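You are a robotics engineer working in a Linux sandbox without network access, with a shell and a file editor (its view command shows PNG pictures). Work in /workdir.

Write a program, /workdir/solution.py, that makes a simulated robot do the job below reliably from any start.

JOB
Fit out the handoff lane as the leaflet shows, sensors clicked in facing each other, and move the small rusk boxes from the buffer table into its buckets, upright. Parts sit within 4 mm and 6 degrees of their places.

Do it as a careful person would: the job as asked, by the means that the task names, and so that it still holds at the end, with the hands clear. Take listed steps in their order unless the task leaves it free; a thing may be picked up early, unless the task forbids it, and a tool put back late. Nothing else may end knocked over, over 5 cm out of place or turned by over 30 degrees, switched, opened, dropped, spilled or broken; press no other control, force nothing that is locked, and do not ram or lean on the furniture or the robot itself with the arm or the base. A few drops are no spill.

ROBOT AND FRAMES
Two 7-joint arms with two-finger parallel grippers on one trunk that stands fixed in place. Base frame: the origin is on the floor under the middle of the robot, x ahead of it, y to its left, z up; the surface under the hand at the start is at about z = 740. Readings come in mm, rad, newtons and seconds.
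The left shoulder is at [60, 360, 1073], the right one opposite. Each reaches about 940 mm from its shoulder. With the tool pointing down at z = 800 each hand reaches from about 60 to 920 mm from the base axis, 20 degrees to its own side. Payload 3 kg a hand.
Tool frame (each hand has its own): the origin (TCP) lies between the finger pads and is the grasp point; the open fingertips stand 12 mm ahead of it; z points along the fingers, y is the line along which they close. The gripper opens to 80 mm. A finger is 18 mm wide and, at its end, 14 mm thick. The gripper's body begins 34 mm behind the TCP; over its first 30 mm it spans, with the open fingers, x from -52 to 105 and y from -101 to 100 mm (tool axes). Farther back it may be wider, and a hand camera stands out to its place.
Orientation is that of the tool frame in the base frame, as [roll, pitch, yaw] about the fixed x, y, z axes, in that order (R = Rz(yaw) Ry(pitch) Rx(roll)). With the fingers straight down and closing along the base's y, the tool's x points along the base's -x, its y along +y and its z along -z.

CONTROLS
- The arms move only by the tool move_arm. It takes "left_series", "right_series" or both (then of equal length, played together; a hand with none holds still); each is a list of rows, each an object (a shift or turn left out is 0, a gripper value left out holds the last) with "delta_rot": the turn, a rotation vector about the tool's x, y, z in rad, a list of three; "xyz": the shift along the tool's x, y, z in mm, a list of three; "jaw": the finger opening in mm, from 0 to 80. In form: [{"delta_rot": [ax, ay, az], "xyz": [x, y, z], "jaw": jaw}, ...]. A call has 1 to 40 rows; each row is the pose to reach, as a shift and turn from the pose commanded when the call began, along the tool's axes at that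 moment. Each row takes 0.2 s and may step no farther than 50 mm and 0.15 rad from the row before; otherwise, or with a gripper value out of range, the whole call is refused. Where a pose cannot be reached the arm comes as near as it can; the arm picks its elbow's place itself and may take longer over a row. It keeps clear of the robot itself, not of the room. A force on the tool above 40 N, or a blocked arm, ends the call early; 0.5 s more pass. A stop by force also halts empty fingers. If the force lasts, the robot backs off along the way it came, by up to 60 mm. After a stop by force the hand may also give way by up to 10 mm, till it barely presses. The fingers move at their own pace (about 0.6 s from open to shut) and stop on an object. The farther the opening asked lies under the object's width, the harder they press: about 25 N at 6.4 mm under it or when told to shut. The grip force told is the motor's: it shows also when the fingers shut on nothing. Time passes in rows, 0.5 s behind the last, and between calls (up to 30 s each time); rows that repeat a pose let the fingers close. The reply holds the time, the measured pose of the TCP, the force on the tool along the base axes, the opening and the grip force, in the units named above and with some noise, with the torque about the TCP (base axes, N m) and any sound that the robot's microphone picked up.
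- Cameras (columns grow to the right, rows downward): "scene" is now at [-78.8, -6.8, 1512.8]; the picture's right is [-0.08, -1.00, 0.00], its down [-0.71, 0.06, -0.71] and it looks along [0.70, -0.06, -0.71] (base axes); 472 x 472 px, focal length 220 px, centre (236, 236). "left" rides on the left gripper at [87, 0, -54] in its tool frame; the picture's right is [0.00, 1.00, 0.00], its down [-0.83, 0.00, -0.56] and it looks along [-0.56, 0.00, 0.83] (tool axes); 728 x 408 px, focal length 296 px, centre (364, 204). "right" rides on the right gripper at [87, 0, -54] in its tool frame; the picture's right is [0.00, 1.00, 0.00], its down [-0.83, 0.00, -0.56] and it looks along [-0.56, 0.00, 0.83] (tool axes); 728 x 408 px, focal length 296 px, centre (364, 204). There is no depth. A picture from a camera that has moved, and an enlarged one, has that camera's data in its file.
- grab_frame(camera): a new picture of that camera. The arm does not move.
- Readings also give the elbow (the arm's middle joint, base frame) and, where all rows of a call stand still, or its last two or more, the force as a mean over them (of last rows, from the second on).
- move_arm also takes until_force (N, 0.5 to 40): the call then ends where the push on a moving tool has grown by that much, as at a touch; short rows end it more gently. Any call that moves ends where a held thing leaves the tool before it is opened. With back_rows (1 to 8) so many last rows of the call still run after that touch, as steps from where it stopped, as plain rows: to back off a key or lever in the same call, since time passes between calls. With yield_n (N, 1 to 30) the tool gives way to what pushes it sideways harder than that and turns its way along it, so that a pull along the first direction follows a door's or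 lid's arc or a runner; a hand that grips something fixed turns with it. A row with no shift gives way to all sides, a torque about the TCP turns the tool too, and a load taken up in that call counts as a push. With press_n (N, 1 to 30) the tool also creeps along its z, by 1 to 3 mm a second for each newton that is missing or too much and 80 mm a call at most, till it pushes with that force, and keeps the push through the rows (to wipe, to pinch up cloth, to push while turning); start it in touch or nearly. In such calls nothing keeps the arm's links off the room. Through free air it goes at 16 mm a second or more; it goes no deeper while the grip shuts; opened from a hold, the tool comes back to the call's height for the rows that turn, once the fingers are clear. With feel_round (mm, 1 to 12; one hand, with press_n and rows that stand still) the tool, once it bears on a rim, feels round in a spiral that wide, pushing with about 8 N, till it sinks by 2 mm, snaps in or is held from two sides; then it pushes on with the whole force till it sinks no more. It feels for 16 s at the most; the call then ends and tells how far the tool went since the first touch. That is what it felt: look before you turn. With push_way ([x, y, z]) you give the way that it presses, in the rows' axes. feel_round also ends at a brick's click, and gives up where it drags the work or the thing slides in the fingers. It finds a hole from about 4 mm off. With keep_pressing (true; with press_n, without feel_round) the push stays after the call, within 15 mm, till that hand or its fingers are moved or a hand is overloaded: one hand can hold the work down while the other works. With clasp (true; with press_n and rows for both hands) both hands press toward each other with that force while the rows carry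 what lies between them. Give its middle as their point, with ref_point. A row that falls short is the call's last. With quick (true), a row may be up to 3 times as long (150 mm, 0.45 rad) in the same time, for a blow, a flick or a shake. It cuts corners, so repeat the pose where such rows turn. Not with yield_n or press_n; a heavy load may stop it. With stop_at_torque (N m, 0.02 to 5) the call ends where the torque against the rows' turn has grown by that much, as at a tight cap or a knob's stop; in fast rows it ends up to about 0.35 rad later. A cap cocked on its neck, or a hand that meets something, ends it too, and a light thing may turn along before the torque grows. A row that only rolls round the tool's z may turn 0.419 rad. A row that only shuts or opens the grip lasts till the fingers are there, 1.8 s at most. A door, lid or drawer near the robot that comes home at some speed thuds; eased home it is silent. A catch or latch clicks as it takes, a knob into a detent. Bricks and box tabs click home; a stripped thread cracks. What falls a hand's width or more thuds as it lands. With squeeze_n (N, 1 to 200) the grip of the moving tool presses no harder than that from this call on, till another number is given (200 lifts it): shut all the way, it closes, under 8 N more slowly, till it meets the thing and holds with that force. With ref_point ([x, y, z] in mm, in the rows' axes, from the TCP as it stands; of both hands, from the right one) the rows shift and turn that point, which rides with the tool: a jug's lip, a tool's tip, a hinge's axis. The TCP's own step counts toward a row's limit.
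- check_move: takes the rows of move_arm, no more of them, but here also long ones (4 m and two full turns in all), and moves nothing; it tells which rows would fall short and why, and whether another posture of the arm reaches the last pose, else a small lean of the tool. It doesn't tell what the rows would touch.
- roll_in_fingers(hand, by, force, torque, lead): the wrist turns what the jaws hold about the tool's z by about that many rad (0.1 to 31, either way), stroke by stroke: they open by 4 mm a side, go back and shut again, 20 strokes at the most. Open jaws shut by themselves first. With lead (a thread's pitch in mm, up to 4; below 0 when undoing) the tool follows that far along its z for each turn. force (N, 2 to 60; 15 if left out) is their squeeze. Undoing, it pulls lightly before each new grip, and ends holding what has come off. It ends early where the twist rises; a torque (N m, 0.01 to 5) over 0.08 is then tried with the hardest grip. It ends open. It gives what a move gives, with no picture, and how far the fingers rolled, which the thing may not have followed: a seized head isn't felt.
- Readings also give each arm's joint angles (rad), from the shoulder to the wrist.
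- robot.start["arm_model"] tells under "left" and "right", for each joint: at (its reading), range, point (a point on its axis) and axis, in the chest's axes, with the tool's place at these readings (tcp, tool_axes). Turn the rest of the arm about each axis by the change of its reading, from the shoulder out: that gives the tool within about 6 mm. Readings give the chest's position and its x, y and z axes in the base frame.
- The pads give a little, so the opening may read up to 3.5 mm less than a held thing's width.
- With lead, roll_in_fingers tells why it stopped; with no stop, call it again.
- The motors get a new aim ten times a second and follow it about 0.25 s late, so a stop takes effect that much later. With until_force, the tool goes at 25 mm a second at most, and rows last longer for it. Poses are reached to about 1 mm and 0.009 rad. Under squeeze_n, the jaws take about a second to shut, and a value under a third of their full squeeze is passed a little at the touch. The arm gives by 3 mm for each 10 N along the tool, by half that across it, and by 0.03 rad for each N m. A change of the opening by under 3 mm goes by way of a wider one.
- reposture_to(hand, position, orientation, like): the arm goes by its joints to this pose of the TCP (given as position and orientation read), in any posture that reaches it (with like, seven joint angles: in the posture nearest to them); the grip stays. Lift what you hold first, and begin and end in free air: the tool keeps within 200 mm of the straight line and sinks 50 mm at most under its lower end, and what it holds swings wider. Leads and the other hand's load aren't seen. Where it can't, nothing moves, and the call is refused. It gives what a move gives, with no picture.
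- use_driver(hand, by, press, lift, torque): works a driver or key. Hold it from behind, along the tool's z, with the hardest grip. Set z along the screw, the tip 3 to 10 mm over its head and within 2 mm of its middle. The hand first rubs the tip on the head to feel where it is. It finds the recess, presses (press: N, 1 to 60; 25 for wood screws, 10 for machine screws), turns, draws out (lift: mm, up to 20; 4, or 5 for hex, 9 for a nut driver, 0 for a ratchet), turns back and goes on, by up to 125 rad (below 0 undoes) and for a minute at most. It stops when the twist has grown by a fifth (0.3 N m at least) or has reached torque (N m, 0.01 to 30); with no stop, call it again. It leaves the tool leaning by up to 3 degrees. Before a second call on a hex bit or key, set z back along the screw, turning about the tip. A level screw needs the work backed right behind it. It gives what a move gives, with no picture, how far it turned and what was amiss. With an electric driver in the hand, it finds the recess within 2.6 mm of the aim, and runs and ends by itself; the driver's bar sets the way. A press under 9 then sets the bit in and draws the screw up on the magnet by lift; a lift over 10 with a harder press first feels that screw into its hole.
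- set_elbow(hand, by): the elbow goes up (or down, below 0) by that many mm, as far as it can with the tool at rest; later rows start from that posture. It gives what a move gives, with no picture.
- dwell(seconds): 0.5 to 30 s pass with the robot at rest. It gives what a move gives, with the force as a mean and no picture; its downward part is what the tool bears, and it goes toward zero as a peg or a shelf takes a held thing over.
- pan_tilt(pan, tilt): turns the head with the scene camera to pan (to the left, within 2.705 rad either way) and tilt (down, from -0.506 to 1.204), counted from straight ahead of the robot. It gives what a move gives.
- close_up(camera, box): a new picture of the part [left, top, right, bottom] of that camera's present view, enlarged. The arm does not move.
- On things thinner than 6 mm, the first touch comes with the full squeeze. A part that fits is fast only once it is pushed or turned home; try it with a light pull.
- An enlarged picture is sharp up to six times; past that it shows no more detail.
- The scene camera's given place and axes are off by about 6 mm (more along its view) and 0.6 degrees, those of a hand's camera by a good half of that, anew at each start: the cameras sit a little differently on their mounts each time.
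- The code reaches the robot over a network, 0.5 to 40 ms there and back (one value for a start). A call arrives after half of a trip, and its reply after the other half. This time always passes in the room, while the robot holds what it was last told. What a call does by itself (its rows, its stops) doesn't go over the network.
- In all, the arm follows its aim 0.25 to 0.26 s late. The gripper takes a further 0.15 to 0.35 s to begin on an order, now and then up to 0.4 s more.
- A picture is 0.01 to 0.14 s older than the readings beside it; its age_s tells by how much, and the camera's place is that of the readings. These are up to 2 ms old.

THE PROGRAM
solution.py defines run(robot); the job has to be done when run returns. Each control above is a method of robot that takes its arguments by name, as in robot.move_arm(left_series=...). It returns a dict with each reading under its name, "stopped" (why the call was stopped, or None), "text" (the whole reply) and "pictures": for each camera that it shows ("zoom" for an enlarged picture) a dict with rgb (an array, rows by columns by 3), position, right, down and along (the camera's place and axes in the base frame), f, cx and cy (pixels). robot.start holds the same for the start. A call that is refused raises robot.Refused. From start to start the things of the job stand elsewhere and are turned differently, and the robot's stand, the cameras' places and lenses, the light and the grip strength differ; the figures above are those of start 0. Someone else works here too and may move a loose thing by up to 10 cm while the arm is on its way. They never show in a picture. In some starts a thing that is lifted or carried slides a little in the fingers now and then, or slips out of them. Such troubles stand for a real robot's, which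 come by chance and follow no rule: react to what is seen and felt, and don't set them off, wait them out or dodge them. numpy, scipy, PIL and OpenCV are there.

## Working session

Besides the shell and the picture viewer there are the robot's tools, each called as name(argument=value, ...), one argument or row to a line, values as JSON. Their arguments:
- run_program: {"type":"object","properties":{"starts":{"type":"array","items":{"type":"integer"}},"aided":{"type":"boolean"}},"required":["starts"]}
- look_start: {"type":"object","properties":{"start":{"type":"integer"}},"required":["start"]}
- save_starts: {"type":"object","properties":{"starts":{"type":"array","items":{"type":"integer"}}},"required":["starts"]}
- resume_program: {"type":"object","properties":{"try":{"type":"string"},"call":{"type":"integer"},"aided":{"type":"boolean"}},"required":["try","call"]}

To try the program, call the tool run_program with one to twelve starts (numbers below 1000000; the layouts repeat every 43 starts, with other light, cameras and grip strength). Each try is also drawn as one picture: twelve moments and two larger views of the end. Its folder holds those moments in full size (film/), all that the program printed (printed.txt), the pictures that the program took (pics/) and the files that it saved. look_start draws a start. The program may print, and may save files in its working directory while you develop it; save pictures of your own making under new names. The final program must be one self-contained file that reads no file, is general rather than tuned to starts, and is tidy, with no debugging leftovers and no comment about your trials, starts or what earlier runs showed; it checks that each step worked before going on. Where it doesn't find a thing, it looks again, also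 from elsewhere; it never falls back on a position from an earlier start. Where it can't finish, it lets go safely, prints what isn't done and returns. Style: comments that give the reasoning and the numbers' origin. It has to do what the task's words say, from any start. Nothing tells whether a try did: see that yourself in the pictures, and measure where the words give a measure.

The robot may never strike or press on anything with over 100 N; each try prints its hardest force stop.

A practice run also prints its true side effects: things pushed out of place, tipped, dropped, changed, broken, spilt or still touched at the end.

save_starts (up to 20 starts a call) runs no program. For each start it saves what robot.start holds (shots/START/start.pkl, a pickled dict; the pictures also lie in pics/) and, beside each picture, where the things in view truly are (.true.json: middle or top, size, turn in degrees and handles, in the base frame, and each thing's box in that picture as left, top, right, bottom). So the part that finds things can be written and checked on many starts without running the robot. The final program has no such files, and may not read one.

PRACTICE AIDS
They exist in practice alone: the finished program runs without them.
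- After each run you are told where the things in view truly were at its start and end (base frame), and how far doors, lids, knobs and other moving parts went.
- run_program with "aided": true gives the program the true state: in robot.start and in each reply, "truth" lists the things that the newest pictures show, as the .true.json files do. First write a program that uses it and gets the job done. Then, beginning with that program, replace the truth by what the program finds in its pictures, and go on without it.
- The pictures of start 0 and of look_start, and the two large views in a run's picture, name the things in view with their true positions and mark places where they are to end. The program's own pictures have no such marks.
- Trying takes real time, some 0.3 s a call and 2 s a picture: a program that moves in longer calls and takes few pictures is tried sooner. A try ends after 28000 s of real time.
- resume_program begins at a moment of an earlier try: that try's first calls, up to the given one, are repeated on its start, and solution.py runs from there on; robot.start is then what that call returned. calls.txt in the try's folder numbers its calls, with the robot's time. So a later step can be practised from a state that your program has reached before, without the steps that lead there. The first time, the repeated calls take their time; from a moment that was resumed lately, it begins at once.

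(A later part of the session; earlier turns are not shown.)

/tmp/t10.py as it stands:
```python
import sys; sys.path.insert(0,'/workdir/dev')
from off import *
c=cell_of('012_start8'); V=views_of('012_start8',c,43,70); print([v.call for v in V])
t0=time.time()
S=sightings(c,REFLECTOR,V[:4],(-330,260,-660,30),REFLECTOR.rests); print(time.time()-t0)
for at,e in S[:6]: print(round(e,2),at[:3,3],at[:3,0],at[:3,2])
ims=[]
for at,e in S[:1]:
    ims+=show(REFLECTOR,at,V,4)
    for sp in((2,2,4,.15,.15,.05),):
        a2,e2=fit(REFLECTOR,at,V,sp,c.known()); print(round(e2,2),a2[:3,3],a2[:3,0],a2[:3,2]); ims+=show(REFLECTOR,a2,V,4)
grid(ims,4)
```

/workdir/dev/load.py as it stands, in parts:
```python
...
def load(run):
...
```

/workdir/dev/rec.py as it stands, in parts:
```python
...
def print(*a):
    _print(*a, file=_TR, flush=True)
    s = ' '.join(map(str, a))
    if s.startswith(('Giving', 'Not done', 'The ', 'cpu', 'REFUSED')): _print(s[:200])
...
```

```bash
cd /workdir && cat src/h_handle.py src/i_job.py
```

```text
# ------------------------------------------------------------------ taking and setting

TOUCH = 5.0   # a push that tells a touch: ten times the force reading's noise
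BOX_SQUEEZE = 18.0   # N; a full squeeze may be over 40, which cracks the rusks
GIVE = 0.5    # mm by which arm and pads together give for each newton
# How far a part may have slid in the fingers, in the tool frame; the pads keep it from
# shifting across them and from turning about any other axis than their own.
IN_HAND = np.array([3.0, 0.7, 3.0, 0.015, 0.08, 0.015])
LET_GO = (1.5, 1.5, 1.5, 0.015, 0.015, 0.02)   # how far it may then settle, in the lane's frame
# Where a part is tried, one after the other, while it meets a rim. Chamfers and feeling round
# help all but the middle box, which has only 1.5 mm of play to each side.
RETRIES = np.outer((0, 1, -1, 2, -2), Y)


def best_opening(cell, part, tool, width):
    """The opening that leaves the fingers as far from the part as from its neighbours."""
    jaws = np.minimum(width + np.arange(OPENING, 26, 2), OPEN)
    room = [min(hand(jaw).gaps_at(tool, cell.known(part)), (jaw - width) / 2) for jaw in jaws]
    return jaws[np.argmax(room)], max(room)


def viewing_jaw(cell, tool, least):
    """Open fingers hide less of a picture, but beside the machine they may have no room."""
    return OPEN if hand(OPEN).gaps_at(tool, cell.known()) > OPENING else least


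def way_up(cell, arm):
    """The legs by which the load is lifted: straight up, unless it lies partly under something,
    such as a rail, and has to be drawn out first."""
    ways = pose(turn=np.outer(np.arange(12) * np.pi / 6, Z))[:, :3, 0]
    asides = np.vstack([0 * Z] + [reach * ways + 2 * Z for reach in (8, 16, 24, 32)])
    paths = np.concatenate([asides[:, None] * np.linspace(0, 1, 5)[:, None],
                            asides[:, None] + np.outer(np.arange(6, 70, 6), Z)], axis=1)
    gaps = arm.body().gaps_at(pose(paths) @ arm.tool, cell.known(), 1)
    # It starts in touch with what it lies on; the first way that gets no tighter will do.
    return asides[np.minimum(gaps.min(1), min(gaps[0, 0], 0) - 1.5).argmax()], 20 * Z


def take(cell, move):
    """Looks at a part from just above, as it may have been moved, then grips and lifts it."""
    arm, part, grip, width = move.arm, move.part, move.grip, move.width
    tool = part.pose @ grip
    way = WAY_OUT * way_out(part.pose, tool, width)
    part.tried.append(tool)
    lookout = cell.hover(hand(OPEN), pose(way) @ tool, 10)
    cell.travel(arm, lookout, viewing_jaw(cell, lookout, width + OPENING))
    near = [other for other in cell.parts
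            if other.loose and other.solids.gaps(hand(OPEN).moved(tool), 90).min() < 90]
    views = [arm.view()]
    for other in near:
        review(cell, views, [other], EVIDENT if other is part else GONE)
    if any(other.lost for other in near):
        raise Trouble("a part is not where it was")

    tool = part.pose @ grip
    jaw, room = best_opening(cell, part, tool, width)
    if room < LEAST_GAP / 2:
        raise Trouble("no room for the fingers at the %s" % part.kind.name)
    entry = pose(way) @ tool
    arm.move(raised(entry, clear_height(hand(OPEN), entry, cell.known(), 6)), jaw, settle=2)
    arrived = arm.shift([(entry - arm.tool)[:3, 3], -way], 4, TOUCH)
    if arrived:
        arm.grip(0, squeeze_n=BOX_SQUEEZE if part.kind in BOXES.values() else 200)
    # The pads give by 3.5 mm; to get a part out of the way, any hold will do.
    least = SHUT if move.goal is None else max(width - 5, SHUT)
    if not arrived or not least < arm.jaw < width + 2.5:
        part.lost = True
        arm.grip(jaw)
        arm.shift(way, 5, 3 * TOUCH)
        raise Trouble("the fingers %s the %s" % (
            "did not close on" if arrived else "met something near", part.kind.name))
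    arm.load, arm.held_at, part.in_hand = part, arm.jaw, inv(arm.tool) @ part.pose
    if not arm.shift(way_up(cell, arm), 5, 3 * TOUCH):
        raise Trouble("the %s does not come up" % part.kind.name)


def measure_load(cell, arm):
    """Measures how the part sits in the fingers."""
    part, kind, tool = arm.load, arm.load.kind, arm.tool
    view = arm.view(kind.solids.moved(tool @ part.in_hand).corners().reshape(-1, 3))
    # A carton gives under the pads: while held it is only as wide as their opening.
    across = abs(part.in_hand[1, :3]).round() * (kind in BOXES.values())
    scale = 1 + across * (arm.jaw / (2 * kind.core.halves[0]) - 1)
    # A wider search finds a long slide; as it is less exact, it has to be clearly better.
    near, wide = (fit(kind, tool @ part.in_hand, [view], spread, cell.known(), tool, scale)
                  for spread in (IN_HAND, IN_HAND * (3, 1, 3, 1, 3, 1)))
    at, evidence, _ = wide if wide.evidence > near.evidence + 0.05 else near
    if evidence < EVIDENT:
        raise Trouble("the %s is not in the fingers as it was" % kind.name)
    part.in_hand = inv(tool) @ at


def height_over(arm, goal):
    return (arm.tool @ arm.load.in_hand)[2, 3] - goal[2, 3]


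def least_fall(cell, arm, goal):
    """How far above the goal the load must be let go, as it now sits in the fingers."""
    falls = np.arange(max(falls_for(arm.load.kind)) + 1)
    tools = raised(goal, falls) @ inv(arm.load.in_hand)
    gaps = hand(arm.held_at + OPENING).gaps_at(tools, cell.known(), LEAST_GAP)
    if gaps.max() < 0 or np.isinf(arm.strain(tools[:1], ease=0.4)[0]):
        raise Trouble("the %s has slid too far in the fingers" % arm.load.kind.name)
    return falls[np.argmax(gaps >= gaps.max() - 0.5)]


def line_up(cell, arm, goal, offset):
    """Brings the load over a pose, measures it there, and lines it up at this offset, so low
    that it would just clear the rims if it were 5 mm off. Returns where it is to be let go."""
    part = arm.load
    ample = Solids(part.kind.solids.poses, part.kind.solids.halves + (5, 5, 0))
    entry = pose(offset) @ raised(goal, clear_height(ample, goal, cell.known(), 1.5))
    cell.travel(arm, cell.hover(arm.body(), entry @ inv(part.in_hand)))
    measure_load(cell, arm)
    end = raised(goal, least_fall(cell, arm, goal))
    arm.move(entry @ inv(part.in_hand), settle=2)
    arm.trim(entry @ inv(part.in_hand), part.in_hand[:3, 3])
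    return end


def click_in(arm, goal):
    """Presses a sensor home, harder each time, until a light pull no longer lifts it."""
    for force in (10, 20, 30):
        arm.press(force)
        arm.shift((GIVE * force + 4) * Z, 0.6, 3)
        if height_over(arm, goal) < 2:
            break


def let_go(cell, arm):
    """Opens the fingers and takes them out and up."""
    part, tool = arm.load, arm.tool
    part.pose = tool @ part.in_hand
    jaw, _ = best_opening(cell, part, tool, arm.held_at)
    arm.load = part.in_hand = None
    arm.grip(jaw)
    way = way_out(part.pose, tool, arm.held_at)
    arm.shift(way * (12 if way[2] > 0.99 else WAY_OUT), 3, 3 * TOUCH)
    arm.move(cell.hover(hand(OPEN), pose(WAY_OUT * way) @ tool, 10))
    arm.move(arm.tool, viewing_jaw(cell, arm.tool, jaw), settle=2)


def set_down(cell, arm, goal, place=None):
    """Brings the part in the hand to a pose, under a force guard, and lets go."""
    kind = arm.load.kind
    lead_in = place.lead_in if place else np.zeros(3)
    on_pins = place is not None and kind not in BOXES.values()
    for retry in RETRIES:
        end = line_up(cell, arm, goal, lead_in + retry)
        # Slowly over the rim and at the end, as a stop takes effect 0.25 s late. Under the rim
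        # it slides home, and by a quarter more, so that a box is sure to reach its wall.
        height = height_over(arm, end)
        depths = np.r_[np.arange(1.5, min(height - 1, 7), 1.5), np.arange(9, height - 2, 3.5),
                       height + np.array([-1, 0, 1])]
        slides = np.outer(ramp(depths, 8, 20), 1.25 * lead_in)
        arm.play(pose(-slides - np.outer(depths, Z)) @ arm.tool, until_force=2 * TOUCH)
        if on_pins and height_over(arm, end) > 1.5:
            arm.press(2 * TOUCH, feel_round=3)
        if place and place.clicks and height_over(arm, end) < TENON / 2:
            click_in(arm, goal)
        if height_over(arm, end) < 2.5:
            return let_go(cell, arm)
        arm.shift((height - height_over(arm, end) + 2 * TOUCH * GIVE) * Z, 3, 4 * TOUCH)
    for other in cell.parts:   # the boxes next to the place have to be measured again
        beside = other.place and kind.solids.gaps_at(goal, other.solids) < 5
        if beside and other.kind in BOXES.values():
            other.lost, other.place = True, None
    raise Trouble("the %s does not go in" % kind.name)


def check(cell, arm, part, goal):
    """Looks at a part that was just let go."""
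    at, evidence, _ = fit(part.kind, goal, [arm.view()], LET_GO, cell.known(part))
    if evidence < EVIDENT:
        part.lost = True
        raise Trouble("the %s is not where it was let go" % part.kind.name)
    part.pose = at


def empty_hand(cell, arm):
    """Puts the load down by feel, the way up that it is: on a spare spot, or where the hand is
    if it cannot get there. It then has to be looked for."""
    part, grip = arm.load, inv(arm.load.in_hand)
    up = (arm.tool @ part.in_hand)[2, :3]
    rest = max(part.kind.rests, key=lambda rest: rest[2, :3] @ up)
    try:
        spots = spare_poses(part.kind, [rest], cell.known())
        costs = tool_costs([arm], spots, grip, np.full(len(spots), arm.held_at), cell.known())
        cell.travel(arm, cell.hover(arm.body(), spots[costs.argmin()] @ grip))
    except Trouble as trouble:
        print("No spare spot reached:", trouble)
    if arm.load:
        arm.shift(-(height_over(arm, raised(rest, BENCH)) + 15) * Z, 3, TOUCH)
        let_go(cell, arm)
        part.lost = True


# ----------------------------------------------------------------------------- the job

MAX_MOVES = 60   # three for each place
PATIENCE = 6     # it gives up when the same setback has come so often


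def is_filled(cell, place):
    """Whether a part is known to fill the place. A loose one that sits in it is taken to,
    unless it is an outer box that leaves the middle one too little room."""
    for part in cell.parts:
        if (part.loose and part.kind is place.kind and place.holds(part.pose)
                and (part.pose - place.pose)[:3, 3] @ unit(place.lead_in) < 1.3):
            part.place, part.pose = place, place.nearest_goal(part.pose)
    return any(part.place is place for part in cell.parts)


def open_places(cell):
    return [place for place in cell.places if not is_filled(cell, place)]


def prepare(cell):
    """Finds the lane, reads the leaflet and maps the parts."""
    find_lane(cell)
    for arm in cell.arms:
        find_sockets(cell, arm)
        calibrate(cell, arm)
    cell.places = places_for(*read_leaflet(cell))
    cell.parts = [Part(place.kind) for place in cell.places]
    map_parts(cell)


def recover(cell):
    """Empties the hands and looks for the parts that went astray."""
    for arm in cell.arms:
        if arm.load:
            empty_hand(cell, arm)
    search(cell)


def advance(cell, place):
    """Makes one move toward filling a place."""
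    move = plan(cell, place)
    take(cell, move)
    if move.goal is None:
        recover(cell)
    else:
        set_down(cell, move.arm, move.goal, place if place.holds(move.goal) else None)
        check(cell, move.arm, move.part, move.goal)


def inspect(cell):
    """Looks over the lane from both sides and measures all that is in it again."""
    views = [cell.look((x, 0, 830), 230, heading).view()
             for x, heading in ((-70, 0), (60, 0), (0, 1.4), (0, -1.4))]
    review(cell, views, cell.parts)
    search(cell)


def work(cell):
    """Fills the first open place, again and again, until an inspection finds none open."""
    if not cell.places:
        prepare(cell)
    recover(cell)
    for _ in range(MAX_MOVES):
        if not open_places(cell):
            inspect(cell)
        if not open_places(cell):
            return
        advance(cell, open_places(cell)[0])
    raise Trouble("the moves lead nowhere")


def run(robot):
    cell, setbacks = Cell(robot), Counter()
    while max(setbacks.values(), default=0) < PATIENCE:
        try:
            work(cell)
            break
        except Exception as trouble:   # a refused call or an unreadable picture counts too
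            print("Setback:", trouble)
            setbacks[str(trouble)[:40]] += 1
    for arm in cell.arms:
        try:
            if arm.load:
                empty_hand(cell, arm)
            cell.park(arm)
        except (Trouble, robot.Refused) as trouble:
            print("The %s hand is not parked: %s" % (arm.side, trouble))
    undone = [place.name for place in open_places(cell)] if cell.places else ["all of it"]
    print("Not done: " + ", ".join(undone) if undone else "The lane is fitted out and filled.")
```

```bash
cd /workdir && cat src/f_survey.py
```

```text
# ------------------------------------------------- the lane, the leaflet and the parts

# How well a fit must be borne out: real parts give 0.43 to 0.76, look-alikes up to 0.31.
EVIDENT = 0.37
GONE = 0.25   # a part at the picture's border gives as little as 0.32, a bare place under 0.2
# How far a resting part may be from a guess at it: shifts, then turns.
RESTING = (2.0, 2.0, 0.7, 0.004, 0.004, 0.04)
TUMBLED = (1.5, 1.5, 1.5, 0.03, 0.03, 0.03)
BELT_COLOUR = np.array([60, 64, 69])   # as the hand cameras show it on average
FLOORS = ((BENCH_AREA, BENCH), (BUFFER_AREA, BELT), (HOLDER_AREA, HOLDER_FLOOR))
# A search round makes out small parts to some 130 mm from its middle; these cover the bench.
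SEARCH_SPOTS = list(itertools.product((-330, -140, 50), range(-540, 541, 180)))


def find_lane(cell):
    """Places the lane to about 20 mm, from its blue-grey belt in the head camera."""
    for arm in cell.arms:   # back and aside, so that they hide none of it
        arm.move(inv(arm.lane) @ arm.waiting)
        cell.parked.add(arm)
    for pan, tilt in ((0, 0.8), (0.3, 0.65), (-0.3, 0.9), (0, 0.6)):
        cell.robot.pan_tilt(pan=pan, tilt=tilt)
        picture = cell.robot.grab_frame(camera="scene")["pictures"]["scene"]
        camera = pose(picture["position"])
        camera[:3, :3] = np.transpose([picture[axis] for axis in ("right", "down", "along")])
        for score, at in rectangles([View(picture, camera)], (400, 1000, -400, 400), BELT,
                                    (310, 138), "belt", 8, 1):
            if score > 0.4:   # the belt gives 0.5 to 0.8
                for arm in cell.arms:
                    arm.lane = pose((*at[:2, 3], 0), Z * wrapped(2 * turn_of(at)[2]) / 2)
                return
    raise Trouble("the lane is not in sight")


def balance(arm):
    """Takes out the camera's brightness and cast, and the light's. The belt serves as a grey
    card, as it is matt and even; the steel round it mirrors the lamps."""
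    view = arm.view()
    belt = view.pixels(surface((-80, 60, -35, 35, BELT, BELT), 10))
    arm.gains = arm.gains * BELT_COLOUR / np.median(sample(view.rgb, belt[None])[0], axis=0)


def find_sockets(cell, arm):
    """Places the lane to about 3 mm, from the two black socket holes in a hand camera."""
    for distance, heading in ((280, 0), (240, 0.4), (330, -0.4)):
        balance(cell.look((-40, 0, BELT), distance, heading, arms=[arm]))
        view = arm.view()
        holes = [[at[:3, 3] for score, at in rectangles(
            [view], around(x, y, 75), SOCKET_Z, (17, 10.8), "black", 1, 3) if score > 0.55]
            for x, y in SOCKETS]
        for left, right in itertools.product(*holes):
            dx, dy, _ = left - right
            if abs(np.hypot(dx, dy) - 2 * SOCKET_Y) < 12:
                arm.lane = (arm.lane @ pose((left + right) / 2, Z * np.arctan2(-dx, dy))
                            @ pose((-SOCKET_X, 0, -SOCKET_Z)))
                return
    raise Trouble("the %s camera does not find the sockets" % arm.side)


def calibrate(cell, arm):
    """Measures the lane's pose and the camera's mount together, to some 0.2 mm.

    The parts have only about 0.5 mm of play, while the mount is off by several. Views of the
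    sockets from three sides tell the one from the other; views of each socket in turn, with
    the hand held alike, fix the lane's turn.
    """
    side = np.sign(arm.shoulder[1])
    near, far = ((SOCKET_X, way * SOCKET_Y, SOCKET_Z) for way in (side, -side))
    wide, enlarged = [], []
    for sockets, distance, heading, slope in (
            ([near, far], 180, 0, 0.3), ([far], 180, 0, 0.9), ([near], 180, 0, 0.9),
            ([near], 150, 1.2 * side, 0.5), ([near], 150, -1.5 * side, 0.5),
            ([far], 150, -1.5 * side, 0.5)):
        cell.look(np.mean(sockets, 0), distance, heading, slope, [arm])
        wide.append((arm.view(), arm.tool))
        enlarged += [(arm.view(CORNERS * (20, 20, 0) + socket), arm.tool) for socket in sockets]

    def frames(change):
        lane, mount = pose(change[:3], Z * change[3]), arm.mount @ pose(change[4:7], change[7:])
        return [inv(tool @ mount) @ lane for tool in tools]

    change = np.zeros(10)
    spread = np.array([4, 4, 0.3, 0.02, 4, 4, 5, 0.008, 0.008, 0.008])
    for narrowing, shots, model in ((1, wide, LANE_EDGES), (0.3, wide + enlarged, LANE_EDGES),
                                    (0.2, enlarged, SOCKET_EDGES)):
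        views, tools = zip(*shots)
        for view, frame in zip(views, frames(change)):
            view.camera = inv(frame)
        edges = [model[view.shows(model[:, 0], FIXTURES)] for view in views]
        views, tools, edges = zip(*(shot for shot in zip(views, tools, edges) if len(shot[2]) > 5))
        change, agreement = align(views, edges, frames, change, narrowing * spread)
    if agreement.mean() < 0.55:   # a true fit gives about 0.7
        raise Trouble("the %s camera's views of the lane do not agree" % arm.side)
    arm.lane = arm.lane @ pose(change[:3], Z * change[3])
    arm.mount = arm.mount @ pose(change[4:7], change[7:])


def find_leaflet(view):
    """The leaflet's pose, or None: first by the colours of its plan, then by its ruling."""
    boxes = sum(view.colour(colour) for colour in BOXES)
    lightness = view.rgb.min(2)
    paper = ramp(lightness / np.percentile(lightness, 95), 0.5, 0.7)
    x, y, turn = np.reshape(np.meshgrid(
        np.arange(150, 340, 4), np.arange(-700, -380, 2), np.arange(-0.2, 0.21, 0.04)), (3, -1))
    tries = pose(np.c_[x, y, np.full(len(x), BENCH)], np.outer(turn, Z))
    scores = 1.0
    for layer, points in ((boxes, on_plan(ROWS, (-50, -30, 0, 30, 50))),
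                          (1 - boxes, on_plan((78, 0, -78), (-BOX_PITCH, 0, BOX_PITCH))),
                          (1 - paper, on_plan(range(-120, 121, 30), (RAIL_Y, -RAIL_Y))),
                          (paper, on_plan(range(-60, 121, 30), (125, -125)))):
        pixels = np.clip(view.pixels(apply(tries, points)).round(), 0, view.size - 1).astype(int)
        scores = scores * (layer * view.clear())[pixels[..., 1], pixels[..., 0]].mean(1)
    if scores.max() < 0.7:   # the plan gives 0.9 or more, the other panels up to 0.6
        return None
    x, y, turn = (values[scores > 0.97 * scores.max()].mean() for values in (x, y, turn))

    def placed(change):
        return pose((x, y, BENCH), Z * turn) @ pose((*change[:2], 0), Z * change[2])

    change = np.zeros(3)
    for narrowing in (1, 0.25):
        edges = SHEET_EDGES[view.shows(apply(placed(change) @ SHEET, SHEET_EDGES[:, 0]), FIXTURES)]
        change, _ = align(
            [view], [edges], lambda change: [inv(view.camera) @ placed(change) @ SHEET],
            change, narrowing * np.array([4, 3, 0.05]))
    return placed(change)


def read_leaflet(cell):
    """The boxes' colours, row by row from the machine end and from left to right, and the
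    sensors from left to right, as the leaflet's plan shows them."""
    def share(colour, x, y):
        points = apply(leaflet, on_plan(x + np.linspace(-10, 10, 5), y + np.linspace(-8, 8, 5)))
        return sample(view.colour(colour), view.pixels(points)[None]).mean()

    for y, distance, heading in ((-400, 330, 0), (-500, 380, 0), (-450, 330, -0.4), (-330, 400, 0)):
        arm = cell.look((305, y, 860), distance, heading, 0.9, [cell.right])
        leaflet = find_leaflet(arm.view())
        if leaflet is None:
            continue
        view = arm.view(apply(leaflet, on_plan((-160, 160), (-150, 150))))
        shares = np.array([[[share(colour, x, y) for colour in BOXES]
                            for y in (BOX_PITCH, 0, -BOX_PITCH)] for x in ROWS])
        orange = [share("orange", *socket) for socket in SOCKETS]
        if shares.max(2).min() > 0.6 and np.ptp(orange) > 0.25:
            cell.stand = STAND.moved(leaflet)
            pattern = [[list(BOXES.values())[index] for index in row] for row in shares.argmax(2)]
            return pattern, (EYE, REFLECTOR) if orange[1] > orange[0] else (REFLECTOR, EYE)
    raise Trouble("the leaflet cannot be read")


def is_free(cell, kind, at):
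    """Whether a part could be there without cutting into anything known."""
    return kind.solids.gaps_at(at, cell.known(), 1) > -4


def upright_fits(cell, kind, views, area):
    """Fits of a kind to each rectangle in the area that could be its top or a mark on its top."""
    fits = []
    for (bounds, floor), (colour, span) in itertools.product(FLOORS, kind.patches):
        span = np.reshape(span, (3, 2))
        size, top = np.ptp(span[:2], axis=1), np.r_[span[:2].mean(1), span[2, 1]]
        common = np.c_[np.maximum(area[::2], bounds[::2]), np.minimum(area[1::2], bounds[1::2])]
        if colour == "print" or min(size) < 5 or np.any(np.diff(common) < 1):
            continue
        for _, at in rectangles(views, common.ravel(), floor + top[2], size, colour, count=8):
            for turn in (0, np.pi) if len(kind.twins) == 1 else (0,):
                guess = at @ pose(turn=Z * turn) @ pose(-top)
                if is_free(cell, kind, guess):
                    fits.append(fit(kind, guess, views, RESTING, cell.known()))
    return fits


def fits_any_way(cell, kind, guesses, views, *but):
    """Fits to these guesses at how a part's core lies, with each end of it as the top."""
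    return [fit(kind, guess @ flip, views, TUMBLED, cell.known(*but))
            for guess in guesses for flip in kind.flips]


def adopt(cell, kind, fits):
    """Takes the best of these fits for lost parts of that kind, and returns those parts."""
    found = []
    for at, evidence, _ in sorted(fits, key=lambda found: -found.weight):
        wanted = [part for part in cell.parts if part.lost and part.kind is kind]
        if wanted and evidence > EVIDENT and is_free(cell, kind, at):
            found.append(min(wanted, key=lambda part: norm(part.middle - at[:3, 3])))
            found[-1].pose, found[-1].lost = at, False
    return found


def lost_kinds(cell):
    return list(dict.fromkeys(part.kind for part in cell.parts if part.lost))


def examine(cell, part):
    """Looks at a part closely, from two sides a quarter turn apart: from afar a sensor's front
    and back look alike, and a tilt is unsure."""
    corners = part.solids.corners().reshape(-1, 3)
    views = [cell.look(part.middle, 220, heading, 0.5).view(corners) for heading in (-0.8, 0.8)]
    fits = fits_any_way(cell, part.kind, [part.pose], views, part)
    best = max(fits, key=lambda found: found.weight)
    part.pose, part.lost = best.pose, best.evidence < EVIDENT


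def is_laden(cell, part):
    """Whether it is a bucket with boxes in their places. It cannot move without them, and too
    little of it shows to judge it by."""
    return part.kind is BUCKET and any(
        other.solids.gaps(part.solids, 2).min() < 2
        for other in cell.parts if other.place and other.kind in BOXES.values())


def review(cell, views, parts, gone=EVIDENT):
    """Measures anew those of these parts that the views show well. One that is borne out by less
    than `gone` counts as lost, and one that has left its place as loose."""
    for part in parts:
        if part.lost or is_laden(cell, part):
            continue
        others, points = cell.known(part), apply(part.pose, part.kind.paint[part.kind.colour][0])
        showing = [view for view in views if view.shows(points, others)[
            ~part.solids.hide(view.eye, points, -0.4)].mean() > (0.35 if part.place else 0.5)]
        if showing:
            at, evidence, _ = fit(part.kind, part.pose, showing, RESTING, others)
            if evidence < gone:
                part.lost, part.place = True, None
            elif evidence > EVIDENT and not (part.place and part.place.holds(at)):
                part.pose, part.place = at, None


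def map_parts(cell):
    """Finds the lane's parts on the bench beside it and the boxes on the buffer table."""
    for kinds, area, spots in (
            ((BUCKET, RAIL, EYE, REFLECTOR), (-330, 260, -660, 30),
             ((80, -230, 0), (100, -480, 0), (-180, -470, 0), (-200, -150, 0))),
            (BOXES.values(), BUFFER_AREA, ((-80, 320, 0), (80, 320, 0), (0, 320, -1.5)))):
        views = [cell.look((x, y, 800), 270, heading).view() for x, y, heading in spots]
        for kind in kinds:
            for part in adopt(cell, kind, upright_fits(cell, kind, views, area)):
                if kind in (EYE, REFLECTOR):
                    examine(cell, part)


def search_round(cell, x, y, twist):
    """Looks round a point, from five sides, for parts that were moved or have fallen.

    What has fallen may hide other parts or may have knocked them over, so the search comes
    both before and after the check of those.
    """
    def pick_out():
        for kind in lost_kinds(cell):
            fits = [fit(kind, part.pose, views, 2 * np.array(RESTING), cell.known())
                    for part in cell.parts if part.lost and part.kind is kind]
            fits += upright_fits(cell, kind, views, area)
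            guesses = tumbled(kind, views, strange_edges(views, cell.known()), cell.known())
            yield from adopt(cell, kind, fits + fits_any_way(cell, kind, guesses, views))

    area = around(x, y, 200)
    views = [cell.look((x, y, 800), 270, heading + twist, slope).view()
             for heading, slope in ((0, 0), (-0.5, 0.5), (-1.6, 0.4), (0.5, 0.5), (1.6, 0.4))]
    found = list(pick_out())
    others = [part for part in cell.parts
              if not part.lost and part not in found and within(part.middle, area)]
    review(cell, views, others)
    if any(part.lost for part in others):
        found += pick_out()
    for part in found:
        examine(cell, part)


def search(cell):
    """Looks for lost parts, first where they were last and then ever farther away."""
    cell.searches += 1
    twist = 0.4 * np.sin(2 * cell.searches)   # a repeated search looks from other sides
    visited = []
    while any(part.lost for part in cell.parts):
        last = [part.middle[:2] for part in cell.parts if part.lost]
        spots = [spot for spot in last + sorted(SEARCH_SPOTS, key=lambda spot: norm(spot - last[0]))
                 if all(norm(np.subtract(spot, other)) > 70 for other in visited)]
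        if not spots:
            return
        visited.append(spots[0])
        search_round(cell, *spots[0], twist)
```

```bash
cd /workdir && cat dev/load.py dev/tum.py | head -120; ls runs/024_start173; sed -n 850,880p runs/024_start173/calls.txt | cut -c1-220
```

```text
import sys,time,pickle,glob,json,os; sys.path.insert(0,'/workdir/dev')
from sol import *
np.set_printoptions(suppress=True,precision=2,linewidth=200)
def load(run):
    d=glob.glob(f'/workdir/runs/{run}')[0]; log=pickle.load(open(d+'/log.pkl','rb'))
    files=[f for f in sorted(glob.glob(d+'/pics/*.png'),key=lambda f:int(os.path.basename(f).split('_')[0])) if '/000_' not in f]
    k=max(0,len(files)-sum(len(o['pictures']) for _,_,o in log[1:])); last=log[0][2]; out=[]
    for i,(name,kw,o) in enumerate(log[1:],1):
        if 'left_position' in o: last=o
        for cam,p in o['pictures'].items():
            p=dict(p); p['file']=files[k] if k<len(files) else None; k+=1
            out.append(dict(p=p,side=kw.get('camera'),reading=last,note=o.get('note',{}),call=i))
    return log,out
def tool_of(r,side): return pose(r[side+'_position'],Rotation.from_euler('xyz',r[side+'_orientation']).as_rotvec())
def mkview(e,lane,mount=CAMERA):
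    p=e['p']
    if 'rgb' not in p: p['rgb']=cv2.imread(p['file'])[...,::-1].copy()
    tool=inv(lane)@tool_of(e['reading'],e['side'])
    v=View(p,tool@mount,fingers(e['reading'][e['side']+'_grip_width']).moved(tool)); v.tool=tool; return v
def draw(v,pts,col=(0,255,0),im=None,k=1,r=1):
    if im is None: im=cv2.resize(v.rgb[...,::-1].astype(np.uint8),None,fx=k,fy=k,interpolation=cv2.INTER_CUBIC)
    for u in (v.pixels(pts)+0.5)*k-0.5:
        if np.all(abs(u)<5000): cv2.circle(im,(int(u[0]*16),int(u[1]*16)),int(16*r),col,-1,cv2.LINE_AA,4)
    return im
def grid(ims,cols,sc=1,out='/tmp/m1.png'):
    ims=[cv2.resize(i,None,fx=sc,fy=sc,interpolation=cv2.INTER_AREA if sc<1 else cv2.INTER_CUBIC) for i in ims]
    H=max(i.shape[0] for i in ims);W=max(i.shape[1] for i in ims)
    M=np.zeros((-(-len(ims)//cols)*H,cols*W,3),np.uint8)
    for k,i in enumerate(ims): M[k//cols*H:k//cols*H+i.shape[0],k%cols*W:k%cols*W+i.shape[1]]=i
    cv2.imwrite(out,M)
def truth(start):
    out={}
    for f in glob.glob(f'/workdir/shots/{start}/pics/*.true.json'):
        for t in json.load(open(f))['things']: out[tuple(t['centre'])]=t
    return list(out.values())
def calib(E):
    e=E[0]; lane=e['note']['lane']; v=mkview(e,lane)
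    c=[rectangles([v],(x-40,x+40,y-40,y+40),SOCKET_Z,(17,10.8),'black',1,3) for x,y in SOCKETS]
    a,b=c[0][0][1][:3,3],c[1][0][1][:3,3]
    lane=lane@pose((a+b)/2,Z*np.arctan2(b[0]-a[0],a[1]-b[1]))@pose((-SOCKET_X,0,-SOCKET_Z))
    V=[mkview(e,lane) for e in E if e['note'].get('tag') in('lane','cal','calz')]
    def ff(views): return lambda x:[inv(v.tool@CAMERA@pose(x[4:7],x[7:10]))@pose(x[:3],Z*x[3]) for v in views]
    x=np.zeros(10)
    for k,sp in enumerate((1,0.3,0.1)):
        use=[v for v in V if v.focal<400 or k>0]
        for v,F in zip(use,ff(use)(x)): v.camera=inv(F)
        ed=[LANE_EDGES[v.shows(LANE_EDGES[:,0],FIXTURES)] for v in use]
        keep=[i for i,q in enumerate(ed) if len(q)>5]; use=[use[i] for i in keep]; ed=[ed[i] for i in keep]
        x,ag=align(use,ed,ff(use),x,sp*np.array([4,4,0.3,0.02,4,4,5,.008,.008,.008]))
    return lane@pose(x[:3],Z*x[3]),CAMERA@pose(x[4:7],x[7:10])
from off import *
def cell_at(run,call):
    snaps=pickle.load(open(f'/workdir/runs/{run}/snaps.pkl','rb')); m=snaps[max(k for k in snaps if k<=call)]
    c=Cell(Fake(0)); places={p.name:p for p in places_for(PAT,(EYE,REFLECTOR))}
    for a,l,mo in zip(c.arms,m['lanes'],m['mounts']): a.lane,a.mount=l,mo
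    c.stand=Solids(*m['stand']); c.places=list(places.values())
    for n,p,lost,pl in m['parts']:
        q=Part(KINDS[n]); q.pose,q.lost,q.place=p,lost,places.get(pl); c.parts.append(q)
    return c
if __name__=='__main__':
  ims=[]
  for run,call,lo,hi in [('016_start1',175,176,182),('016_start8',232,233,238),('016_start8',92,93,101),('016_start0',442,443,448),('016_start0',133,134,140),('016_start0',167,168,174),('016_start4',80,48,55)]:
    c=cell_at(run,call); V=views_of(run,c,lo,hi); t0=time.time(); known=c.known()
    ed=strange_edges(V,known); print(run,call,len(V),len(ed),'%.1f'%(time.time()-t0))
    for p in c.parts:
        if p.lost:
            t0=time.time(); gs=tumbled(p.kind,V,ed,known); t1=time.time()
            F=[[fit(p.kind,g@f,V,(1.5,1.5,1.5,.03,.03,.03),known) for f in p.kind.flips] for g in gs]; fits=[max(f,key=lambda f:f[2]) for f in F]; print('   flips',[('%.2f %.0f'%f[1:]) for f in F[0]])
            print('  ',p.kind.name,'%.1f %.1f'%(t1-t0,time.time()-t1),[('%.2f %.0f'%(e,w),apply(a,p.kind.middle).round().tolist()) for a,e,w in fits])
            a=max(fits,key=lambda f:f[2])[0]; print('    up',a[:3,2])
            row=show(p.kind,a,V,n=3,k=2,half=100); ims+=row+[np.zeros_like(row[0])]*(3-len(row))
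  grid(ims,6,0.6)
calls.txt
film
film.png
log.pkl
map.pkl
pics
printed.txt
snaps.pkl
solution.py
trace.txt
850 1736.0 s grab_frame
851 1739.1 s move_arm
852 1739.2 s grab_frame
853 1744.0 s move_arm
854 1744.0 s grab_frame
855 1747.2 s move_arm
856 1747.2 s grab_frame
857 1760.8 s move_arm
858 1760.8 s close_up
859 1764.6 s move_arm
860 1764.6 s close_up
861 1769.3 s move_arm
862 1775.6 s move_arm
863 1775.7 s grab_frame
864 1777.1 s move_arm
865 1780.2 s move_arm
866 1782.2 s move_arm
867 1783.5 s move_arm
868 1784.9 s set_elbow
869 1786.3 s move_arm
870 1789.2 s move_arm
871 1790.6 s move_arm
872 1791.9 s move_arm
873 1792.9 s move_arm
874 1793.8 s move_arm
875 1794.8 s move_arm
876 1795.8 s move_arm
877 1802.7 s move_arm
```

```bash
cd /workdir && cat dev/t10.py; cat dev/x4.py; cat dev/rec.py
```

```text
from t6 import *
for run in sys.argv[1:]:
    print(run); sim(cell_at(run,10**6))
_R = None; _ALL = [False]
def _wrap(name, show):
    f = globals()[name]
    def g(*a, **k):
        r = f(*a, **k); show(r, *a, **k); return r
    globals()[name] = g
def _n(): return '[%d]' % (len(_R.log) - 1)
def _plan(m, cell, place):
    g = m.grip; _R.snap(cell)
    print(_n(), '==', place.name, m.arm.side, m.part.kind.name, 'from', m.part.pose[:3, 3].round(), 'to', 'aside' if m.goal is None else m.goal[:3, 3].round(), 'cost %.1f w %.0f lean %.0f' % (m.cost, m.width, np.degrees(lean_of(m.part.pose @ g))), g[:3, 3].round())
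_wrap('plan', _plan)
def _fit(r, kind, guess, views, spread, others, pivot=None, scale=1.0):
    if len(views) == 1 or _ALL[0]:
        P = pose(apply(guess, kind.middle)) if pivot is None else pivot
        d = inv(P) @ r[0] @ inv(guess) @ P
        print('    ', _n(), 'fit', 'hand' if pivot is not None else '    ', kind.name, 'ev %.2f' % r[1], d[:3, 3], turn_of(d) * 1e3)
        _R.note(**{'fit%d' % len(_R.log[-1][2].get('note', {})): (kind.name, guess, r[0], r[1], views[0].camera)})
_wrap('fit', _fit)
_play = Arm.play
def _playp(s, tools, jaw=None, **o):
    ok = _play(s, tools, jaw, **o)
    txt = [l[:200] for l in s.readings['text'].split('\n') if not l.startswith(('left_', 'right_', 'left joints', 'right joints', 'time', 'chest', 'head'))]; txt = [l.replace('the force on the tool changed by as much as was asked; the commanded pose now lies on the row\'s line, as far along as the tool got', 'touch') for l in txt]
    if o or txt or not ok or jaw == 0:
        print('    ', _n(), {k: v for k, v in o.items() if k != 'push_way'}, 'err', s.tool[:3, 3] - tools[-1][:3, 3], 'F', s.force.round(1), 'jaw', s.jaw, txt or '', 'z %.1f' % (s.tool @ s.load.in_hand)[2, 3] if s.load else '')
    return ok
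Arm.play = _playp
_trim = Arm.trim
def _trimp(s, tool, point):
    n = len(_R.log); _trim(s, tool, point)
    print('    ', _n(), 'trim', len(_R.log) - n, apply(s.tool, point) - apply(tool, point), turn_of(s.tool @ inv(tool)) * 1e3)
Arm.trim = _trimp
_run, _prepare, _review, _search = run, prepare, review, search_round
def prepare(cell):
    _R.restore(cell) if _SNAP else _prepare(cell)
    _R.snap(cell); print(_n(), 'prepared; lane', cell.left.lane[:2, 3], 'lost', [p.kind.name for p in cell.parts if p.lost]); _R.cell = cell
def review(cell, views, parts, *a):
    was = [p for p in parts if not p.lost]; _review(cell, views, parts, *a)
    for p in was:
        if p.lost: print('    ', _n(), 'review lost', p.kind.name, p.middle.round())
def search_round(cell, x, y, twist):
    lost = [p for p in cell.parts if p.lost]; _R.snap(cell)
    print(_n(), '?? search', round(x), round(y), [p.kind.name for p in lost]); _search(cell, x, y, twist); _R.snap(cell)
    for p in cell.parts:
        if p in lost or p.lost: print('   ', _n(), '??', p.kind.name, 'LOST' if p.lost else 'at %s up %s' % (p.middle.round(), p.pose[:3, 2]))
def _ex(r, cell, p): print('    ', _n(), 'examined', p.kind.name, 'LOST' if p.lost else '', p.middle.round(), p.pose[:3, 2])
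_wrap('examine', _ex)
_work = work
def work(cell):
    try: _work(cell)
    except Trouble: raise
    except Exception: print(_tb.format_exc()); _print('EXC', _tb.format_exc()[-60:].strip()); raise
for _m in ('raise_elbow', 'unwind'):
    def _w(s, f=getattr(Arm, _m), m=_m):
        q = np.array(s.readings[s.side + '_joint angles']); t = s.tool; f(s)
        print('    ', _n(), 'ELBOW', m, s.side, q, '->', np.array(s.readings[s.side + '_joint angles']), 'moved', (s.tool - t)[:3, 3], s.readings['text'][:0])
    setattr(Arm, _m, _w)
def run(robot):
    global _R
    robot = _R = Recorder(robot)
    try:
        _run(robot)
    except Exception:
        _tb.print_exc(); print(_tb.format_exc())
    robot.dump()
import pickle as _pk, time as _tm, traceback as _tb, base64 as _b64, zlib as _zl
np.set_printoptions(suppress=True, precision=2, floatmode="fixed", sign=" ", linewidth=200)
_TR = open('trace.txt', 'w'); _print = print
def print(*a):
    _print(*a, file=_TR, flush=True)
    s = ' '.join(map(str, a))
    if s.startswith(('Giving', 'Not done', 'The ', 'cpu', 'REFUSED')): _print(s[:200])
_SNAP = _pk.loads(_zl.decompress(_b64.b64decode(_SNAP))) if _SNAP else None
_KINDS = {k.name: k for k in [BUCKET, RAIL, EYE, REFLECTOR, *BOXES.values()]}
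class Recorder:
    def __init__(s, robot):
        s.r = robot; s.start = dict(robot.start); s.Refused = robot.Refused; s.snaps = {}; s.first = 0; s.t0 = _tm.time()
        if _SNAP:
            s.start = {**_SNAP['start'], **s.start, 'pictures': {k: dict(p, rgb=np.zeros((408, 728, 3))) for k, p in _SNAP['start']['pictures'].items()}}
            s.first = _SNAP['call']
        s.log = [('start', {}, s.strip(s.start))] + [('skipped', {}, {'pictures': {}})] * s.first
    def strip(s, o):
        o = dict(o); o['pictures'] = {k: {a: b for a, b in p.items() if a != 'rgb'} for k, p in o.get('pictures', {}).items()}
        return o
    def __getattr__(s, name):
        def call(**kw):
            try: o = getattr(s.r, name)(**kw)
            except s.r.Refused as e:
                print('REFUSED', name, e); raise
            s.log.append((name, kw, s.strip(o))); s.log[-1][2]['wall'] = _tm.time() - s.t0; return o
        return call
    def note(s, **kw): s.log[-1][2].setdefault('note', {}).update(kw)
    def snap(s, cell):
        s.snaps[len(s.log) - 1] = dict(lanes=[a.lane for a in cell.arms], mounts=[a.mount for a in cell.arms], stand=(cell.stand.poses, cell.stand.halves),
            parts=[(p.kind.name, p.pose, p.lost, p.place and p.place.name) for p in cell.parts], parked=[a in cell.parked for a in cell.arms])
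    def restore(s, c):
        m = _SNAP
        pat = [[BOXES[{'y': 'yellow', 'r': 'red', 'b': 'blue'}[q]] for q in r] for r in 'yby rrb ybr bry'.split()]
        places = places_for(pat, (EYE, REFLECTOR))
        for a, l, mo, pk in zip(c.arms, m['lanes'], m['mounts'], m['parked']):
            a.lane, a.mount = l, mo
            if pk: c.parked.add(a)
        c.stand = Solids(*m['stand'])
        for n, p, lost, pl in m['parts']:
            q = Part(_KINDS[n]); q.pose, q.lost = p, lost; q.place = {x.name: x for x in places}.get(pl); c.parts.append(q)
        c.places = places
    def dump(s):
        _pk.dump(s.log, open('log.pkl', 'wb')); _pk.dump(s.snaps, open('snaps.pkl', 'wb'))
        if s.snaps:
            m = dict(s.snaps[min(s.snaps)]); m['parts'] = [p[:3] for p in m['parts']]; _pk.dump(m, open('map.pkl', 'wb'))
        print('cpu %.0f wall %.0f' % (_tm.process_time(), _tm.time() - s.t0))
```

```bash
cd /workdir && python - <<'E'
import pickle,numpy as np
np.set_printoptions(suppress=True,precision=2,linewidth=200)
log=pickle.load(open('runs/024_start173/log.pkl','rb'))
print([np.round(r,2).tolist() for r in log[0][2]['arm_model']['right']['range']])
for i in range(857,878):
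    n,kw,o=log[i]
    if 'right_position' in o:
        t=[l[:230] for l in o['text'].split('\n') if not l.startswith(('left_', 'right_', 'left joints', 'right joints', 'time', 'chest', 'head'))]
        print(i,n,[ (k,len(v)) if isinstance(v,list) else (k,v) for k,v in kw.items()],np.array(o['right_position']),np.array(o['right_orientation']),np.array(o['right_joint angles']),o['right_elbow'],t)
E
tail -30 runs/024_start173/trace.txt | cut -c1-260
```

```text
[[-2.86, 2.86], [-1.73, 1.73], [-2.86, 2.86], [0.1, 3.04], [-2.86, 2.86], [-0.58, 3.12], [-3.65, 2.08]]
857 move_arm [('left_series', 22)] [ 428.2 -491.  1061.9] [-3.14 -0.    3.14] [-0.62 -0.49  0.26  2.57  0.14  1.05 -0.45] [9.5, -298.7, 1390.6] []
859 move_arm [('left_series', 16)] [ 428.1 -491.1 1061.9] [-3.14 -0.    3.14] [-0.62 -0.49  0.26  2.57  0.14  1.05 -0.45] [9.5, -298.7, 1390.6] []
861 move_arm [('left_series', 13)] [ 428.2 -490.9 1061.9] [-3.14 -0.    3.14] [-0.62 -0.49  0.26  2.57  0.14  1.05 -0.45] [9.5, -298.7, 1390.6] []
862 move_arm [('right_series', 29)] [347.9 196.3 832. ] [ 3.13 -0.92 -0.78] [ 0.83  1.    0.68  1.44 -1.22  1.74 -0.53] [226.3, -102.8, 1188.1] []
864 move_arm [('right_series', 4)] [346.5 199.8 809.7] [-3.13 -0.92 -0.79] [ 0.84  1.04  0.66  1.42 -1.24  1.71 -0.51] [224.6, -97.2, 1177.7] []
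865 move_arm [('right_series', 13), ('until_force', 5.0)] [348.6 198.  768. ] [-3.13 -0.92 -0.79] [ 0.87  1.12  0.62  1.38 -1.26  1.67 -0.49] [228.8, -89.2, 1153.1] []
866 move_arm [('right_series', 1), ('squeeze_n', 18.0)] [348.6 198.1 767.6] [-3.13 -0.92 -0.79] [ 0.87  1.12  0.62  1.38 -1.26  1.67 -0.49] [222.8, -89.1, 1150.2] []
867 move_arm [('right_series', 4), ('until_force', 15.0)] [348.6 196.8 787.8] [-3.13 -0.92 -0.79] [ 0.84  1.08  0.66  1.41 -1.26  1.7  -0.49] [228.7, -94.9, 1161.0] []
868 set_elbow [('hand', 'right'), ('by', 150)] [348.6 196.8 787.5] [-3.13 -0.92 -0.79] [ 1.16  0.95  0.2   1.44 -0.92  1.47 -0.59] [170.0, -76.3, 1189.9] ['right hand out of reach, approached as far as the arm can: row 1']
869 move_arm [('right_series', 7)] [348.5 195.9 885. ] [-3.13 -0.92 -0.79] [ 1.14  0.76  0.23  1.51 -0.89  1.55 -0.67] [157.8, -102.6, 1248.4] ['right hand out of reach, approached as far as the arm can: row 4 (row 4: the arm would meet the other arm; short by 16.0 mm and 0.0 rad)']
870 move_arm [('right_series', 10)] [336.  171.7 845.3] [-3.14 -0.92  0.01] [ 1.07  0.52  0.2   2.08 -1.5   0.95 -0.7 ] [153.5, -151.1, 1304.8] ['heard: thud', 'stopped in row 10 (right hand): the held thing left the tool; the commanded pose is now the measured one']
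871 move_arm [('right_series', 4)] [336.1 171.4 895.7] [-3.14 -0.92  0.01] [ 1.06  0.41  0.22  2.12 -1.43  0.95 -0.79] [140.2, -181.3, 1335.0] []
872 move_arm [('right_series', 32)] [342.6 171.5 900.4] [ 3.14 -0.89 -0.27] [ 1.07  0.47  0.24  1.98 -1.19  1.14 -0.79] [144.8, -158.4, 1317.3] ['right hand out of reach, approached as far as the arm can: row 4 (row 4: the arm would meet the other arm; short by 4.0 mm and 0.087 rad)']
873 move_arm [('right_series', 25)] [342.9 171.4 900.4] [ 3.14 -0.89 -0.27] [ 1.07  0.47  0.24  1.98 -1.19  1.14 -0.79] [144.8, -158.4, 1317.3] ['right hand out of reach, approached as far as the arm can: row 2 (row 2: the arm would meet the other arm; short by 6.0 mm and 0.122 rad)']
874 move_arm [('right_series', 28)] [342.9 171.4 900.4] [ 3.14 -0.89 -0.27] [ 1.07  0.47  0.24  1.98 -1.19  1.14 -0.79] [144.8, -158.4, 1317.3] ['right hand out of reach, approached as far as the arm can: row 2 (row 2: the arm would meet the other arm; short by 5.0 mm and 0.122 rad)']
875 move_arm [('right_series', 31)] [342.9 171.4 900.4] [ 3.14 -0.89 -0.27] [ 1.07  0.47  0.24  1.98 -1.19  1.14 -0.79] [144.8, -158.4, 1317.3] ['right hand out of reach, approached as far as the arm can: row 2 (row 2: the arm would meet the other arm; short by 4.0 mm and 0.122 rad)']
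876 move_arm [('right_series', 26)] [342.9 171.4 900.4] [ 3.14 -0.89 -0.27] [ 1.07  0.47  0.24  1.98 -1.19  1.14 -0.79] [144.8, -158.4, 1317.3] ['right hand out of reach, approached as far as the arm can: row 2 (row 2: the arm would meet the other arm; short by 5.0 mm and 0.122 rad)']
877 move_arm [('right_series', 32)] [ 430.2 -491.7 1059. ] [ 3.14  0.   -3.14] [ 0.1  -0.5  -0.42  2.57 -0.22  1.05 -0.17] [-23.0, -400.0, 1385.3] []
Setback: the fingers did not close on the blue box
[844] ?? search 0 128 ['blue box']
     [860] examined blue box  [ -3.00 129.00 779.00] [ 0.02  0.00  1.00]
    [860] ?? blue box at [ -3.00 129.00 779.00] up [ 0.02  0.00  1.00]
[860] == middle box of row 3 right blue box from [-262.00   42.00  760.00] to [-39.00   0.00 791.00] cost 9.2 w 48 lean 53 [  0.00   6.00  78.00]
     [863] fit      blue box ev 0.92 [-0.22  0.58  0.12] [-0.09 -0.07 -0.22]
     [865] {'until_force': 5.0} err [ 1.11 -0.15  2.15] F [ 0.70  0.90  0.20] jaw 70.2  
     [866] {'squeeze_n': 18.0} err [ 0.00  0.10 -0.40] F [-1.10  0.40 -0.40] jaw 46.7  
     [867] {'until_force': 15.0} err [-0.00 -1.30  0.20] F [ 0.40  0.20 -0.80] jaw 46.7  z 780.1
     [868] ELBOW raise_elbow right [ 0.84  1.08  0.66  1.41 -1.26  1.70 -0.49] -> [ 1.16  0.95  0.20  1.44 -0.92  1.47 -0.59] moved [ 0.00  0.00 -0.30] 
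     [869] {} err [ -0.10  -0.90 -93.06] F [-0.10  0.60  0.80] jaw 46.7 ['right hand out of reach, approached as far as the arm can: row 4 (row 4: the arm would meet the other arm; short by 16.0 mm and 0.0 rad)'] z 877.3
Setback: the right arm fell short (None)
No spare spot reached: the blue box has slipped out
[870] ?? search -283 83 ['blue box']
     [872] {} err [-79.00   0.74 -76.34] F [-0.30  0.30 -0.10] jaw 0.1 ['right hand out of reach, approached as far as the arm can: row 4 (row 4: the arm would meet the other arm; short by 4.0 mm and 0.087 rad)'] 
Setback: the right arm fell short (None)
[872] ?? search -283 83 ['blue box']
     [873] {} err [-77.82 -26.46 -76.34] F [ 0.20 -0.20 -0.70] jaw 0.1 ['right hand out of reach, approached as far as the arm can: row 2 (row 2: the arm would meet the other arm; short by 6.0 mm and 0.122 rad)'] 
Setback: the right arm fell short (None)
[873] ?? search -283 83 ['blue box']
     [874] {} err [-80.55 -11.49 -76.34] F [ 0.20  0.20  0.60] jaw 0.1 ['right hand out of reach, approached as far as the arm can: row 2 (row 2: the arm would meet the other arm; short by 5.0 mm and 0.122 rad)'] 
Setback: the right arm fell short (None)
[874] ?? search -283 83 ['blue box']
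     [875] {} err [-77.86   3.06 -76.34] F [ 0.50 -0.10 -0.10] jaw 0.1 ['right hand out of reach, approached as far as the arm can: row 2 (row 2: the arm would meet the other arm; short by 4.0 mm and 0.122 rad)'] 
Setback: the right arm fell short (None)
[875] ?? search -283 83 ['blue box']
     [876] {} err [-78.64 -24.10 -76.34] F [ 0.40 -0.50  0.00] jaw 0.1 ['right hand out of reach, approached as far as the arm can: row 2 (row 2: the arm would meet the other arm; short by 5.0 mm and 0.122 rad)'] 
Setback: the right arm fell short (None)
Not done: middle box of row 3, right box of row 4, left box of row 4, middle box of row 4
cpu 284 wall 1652
```

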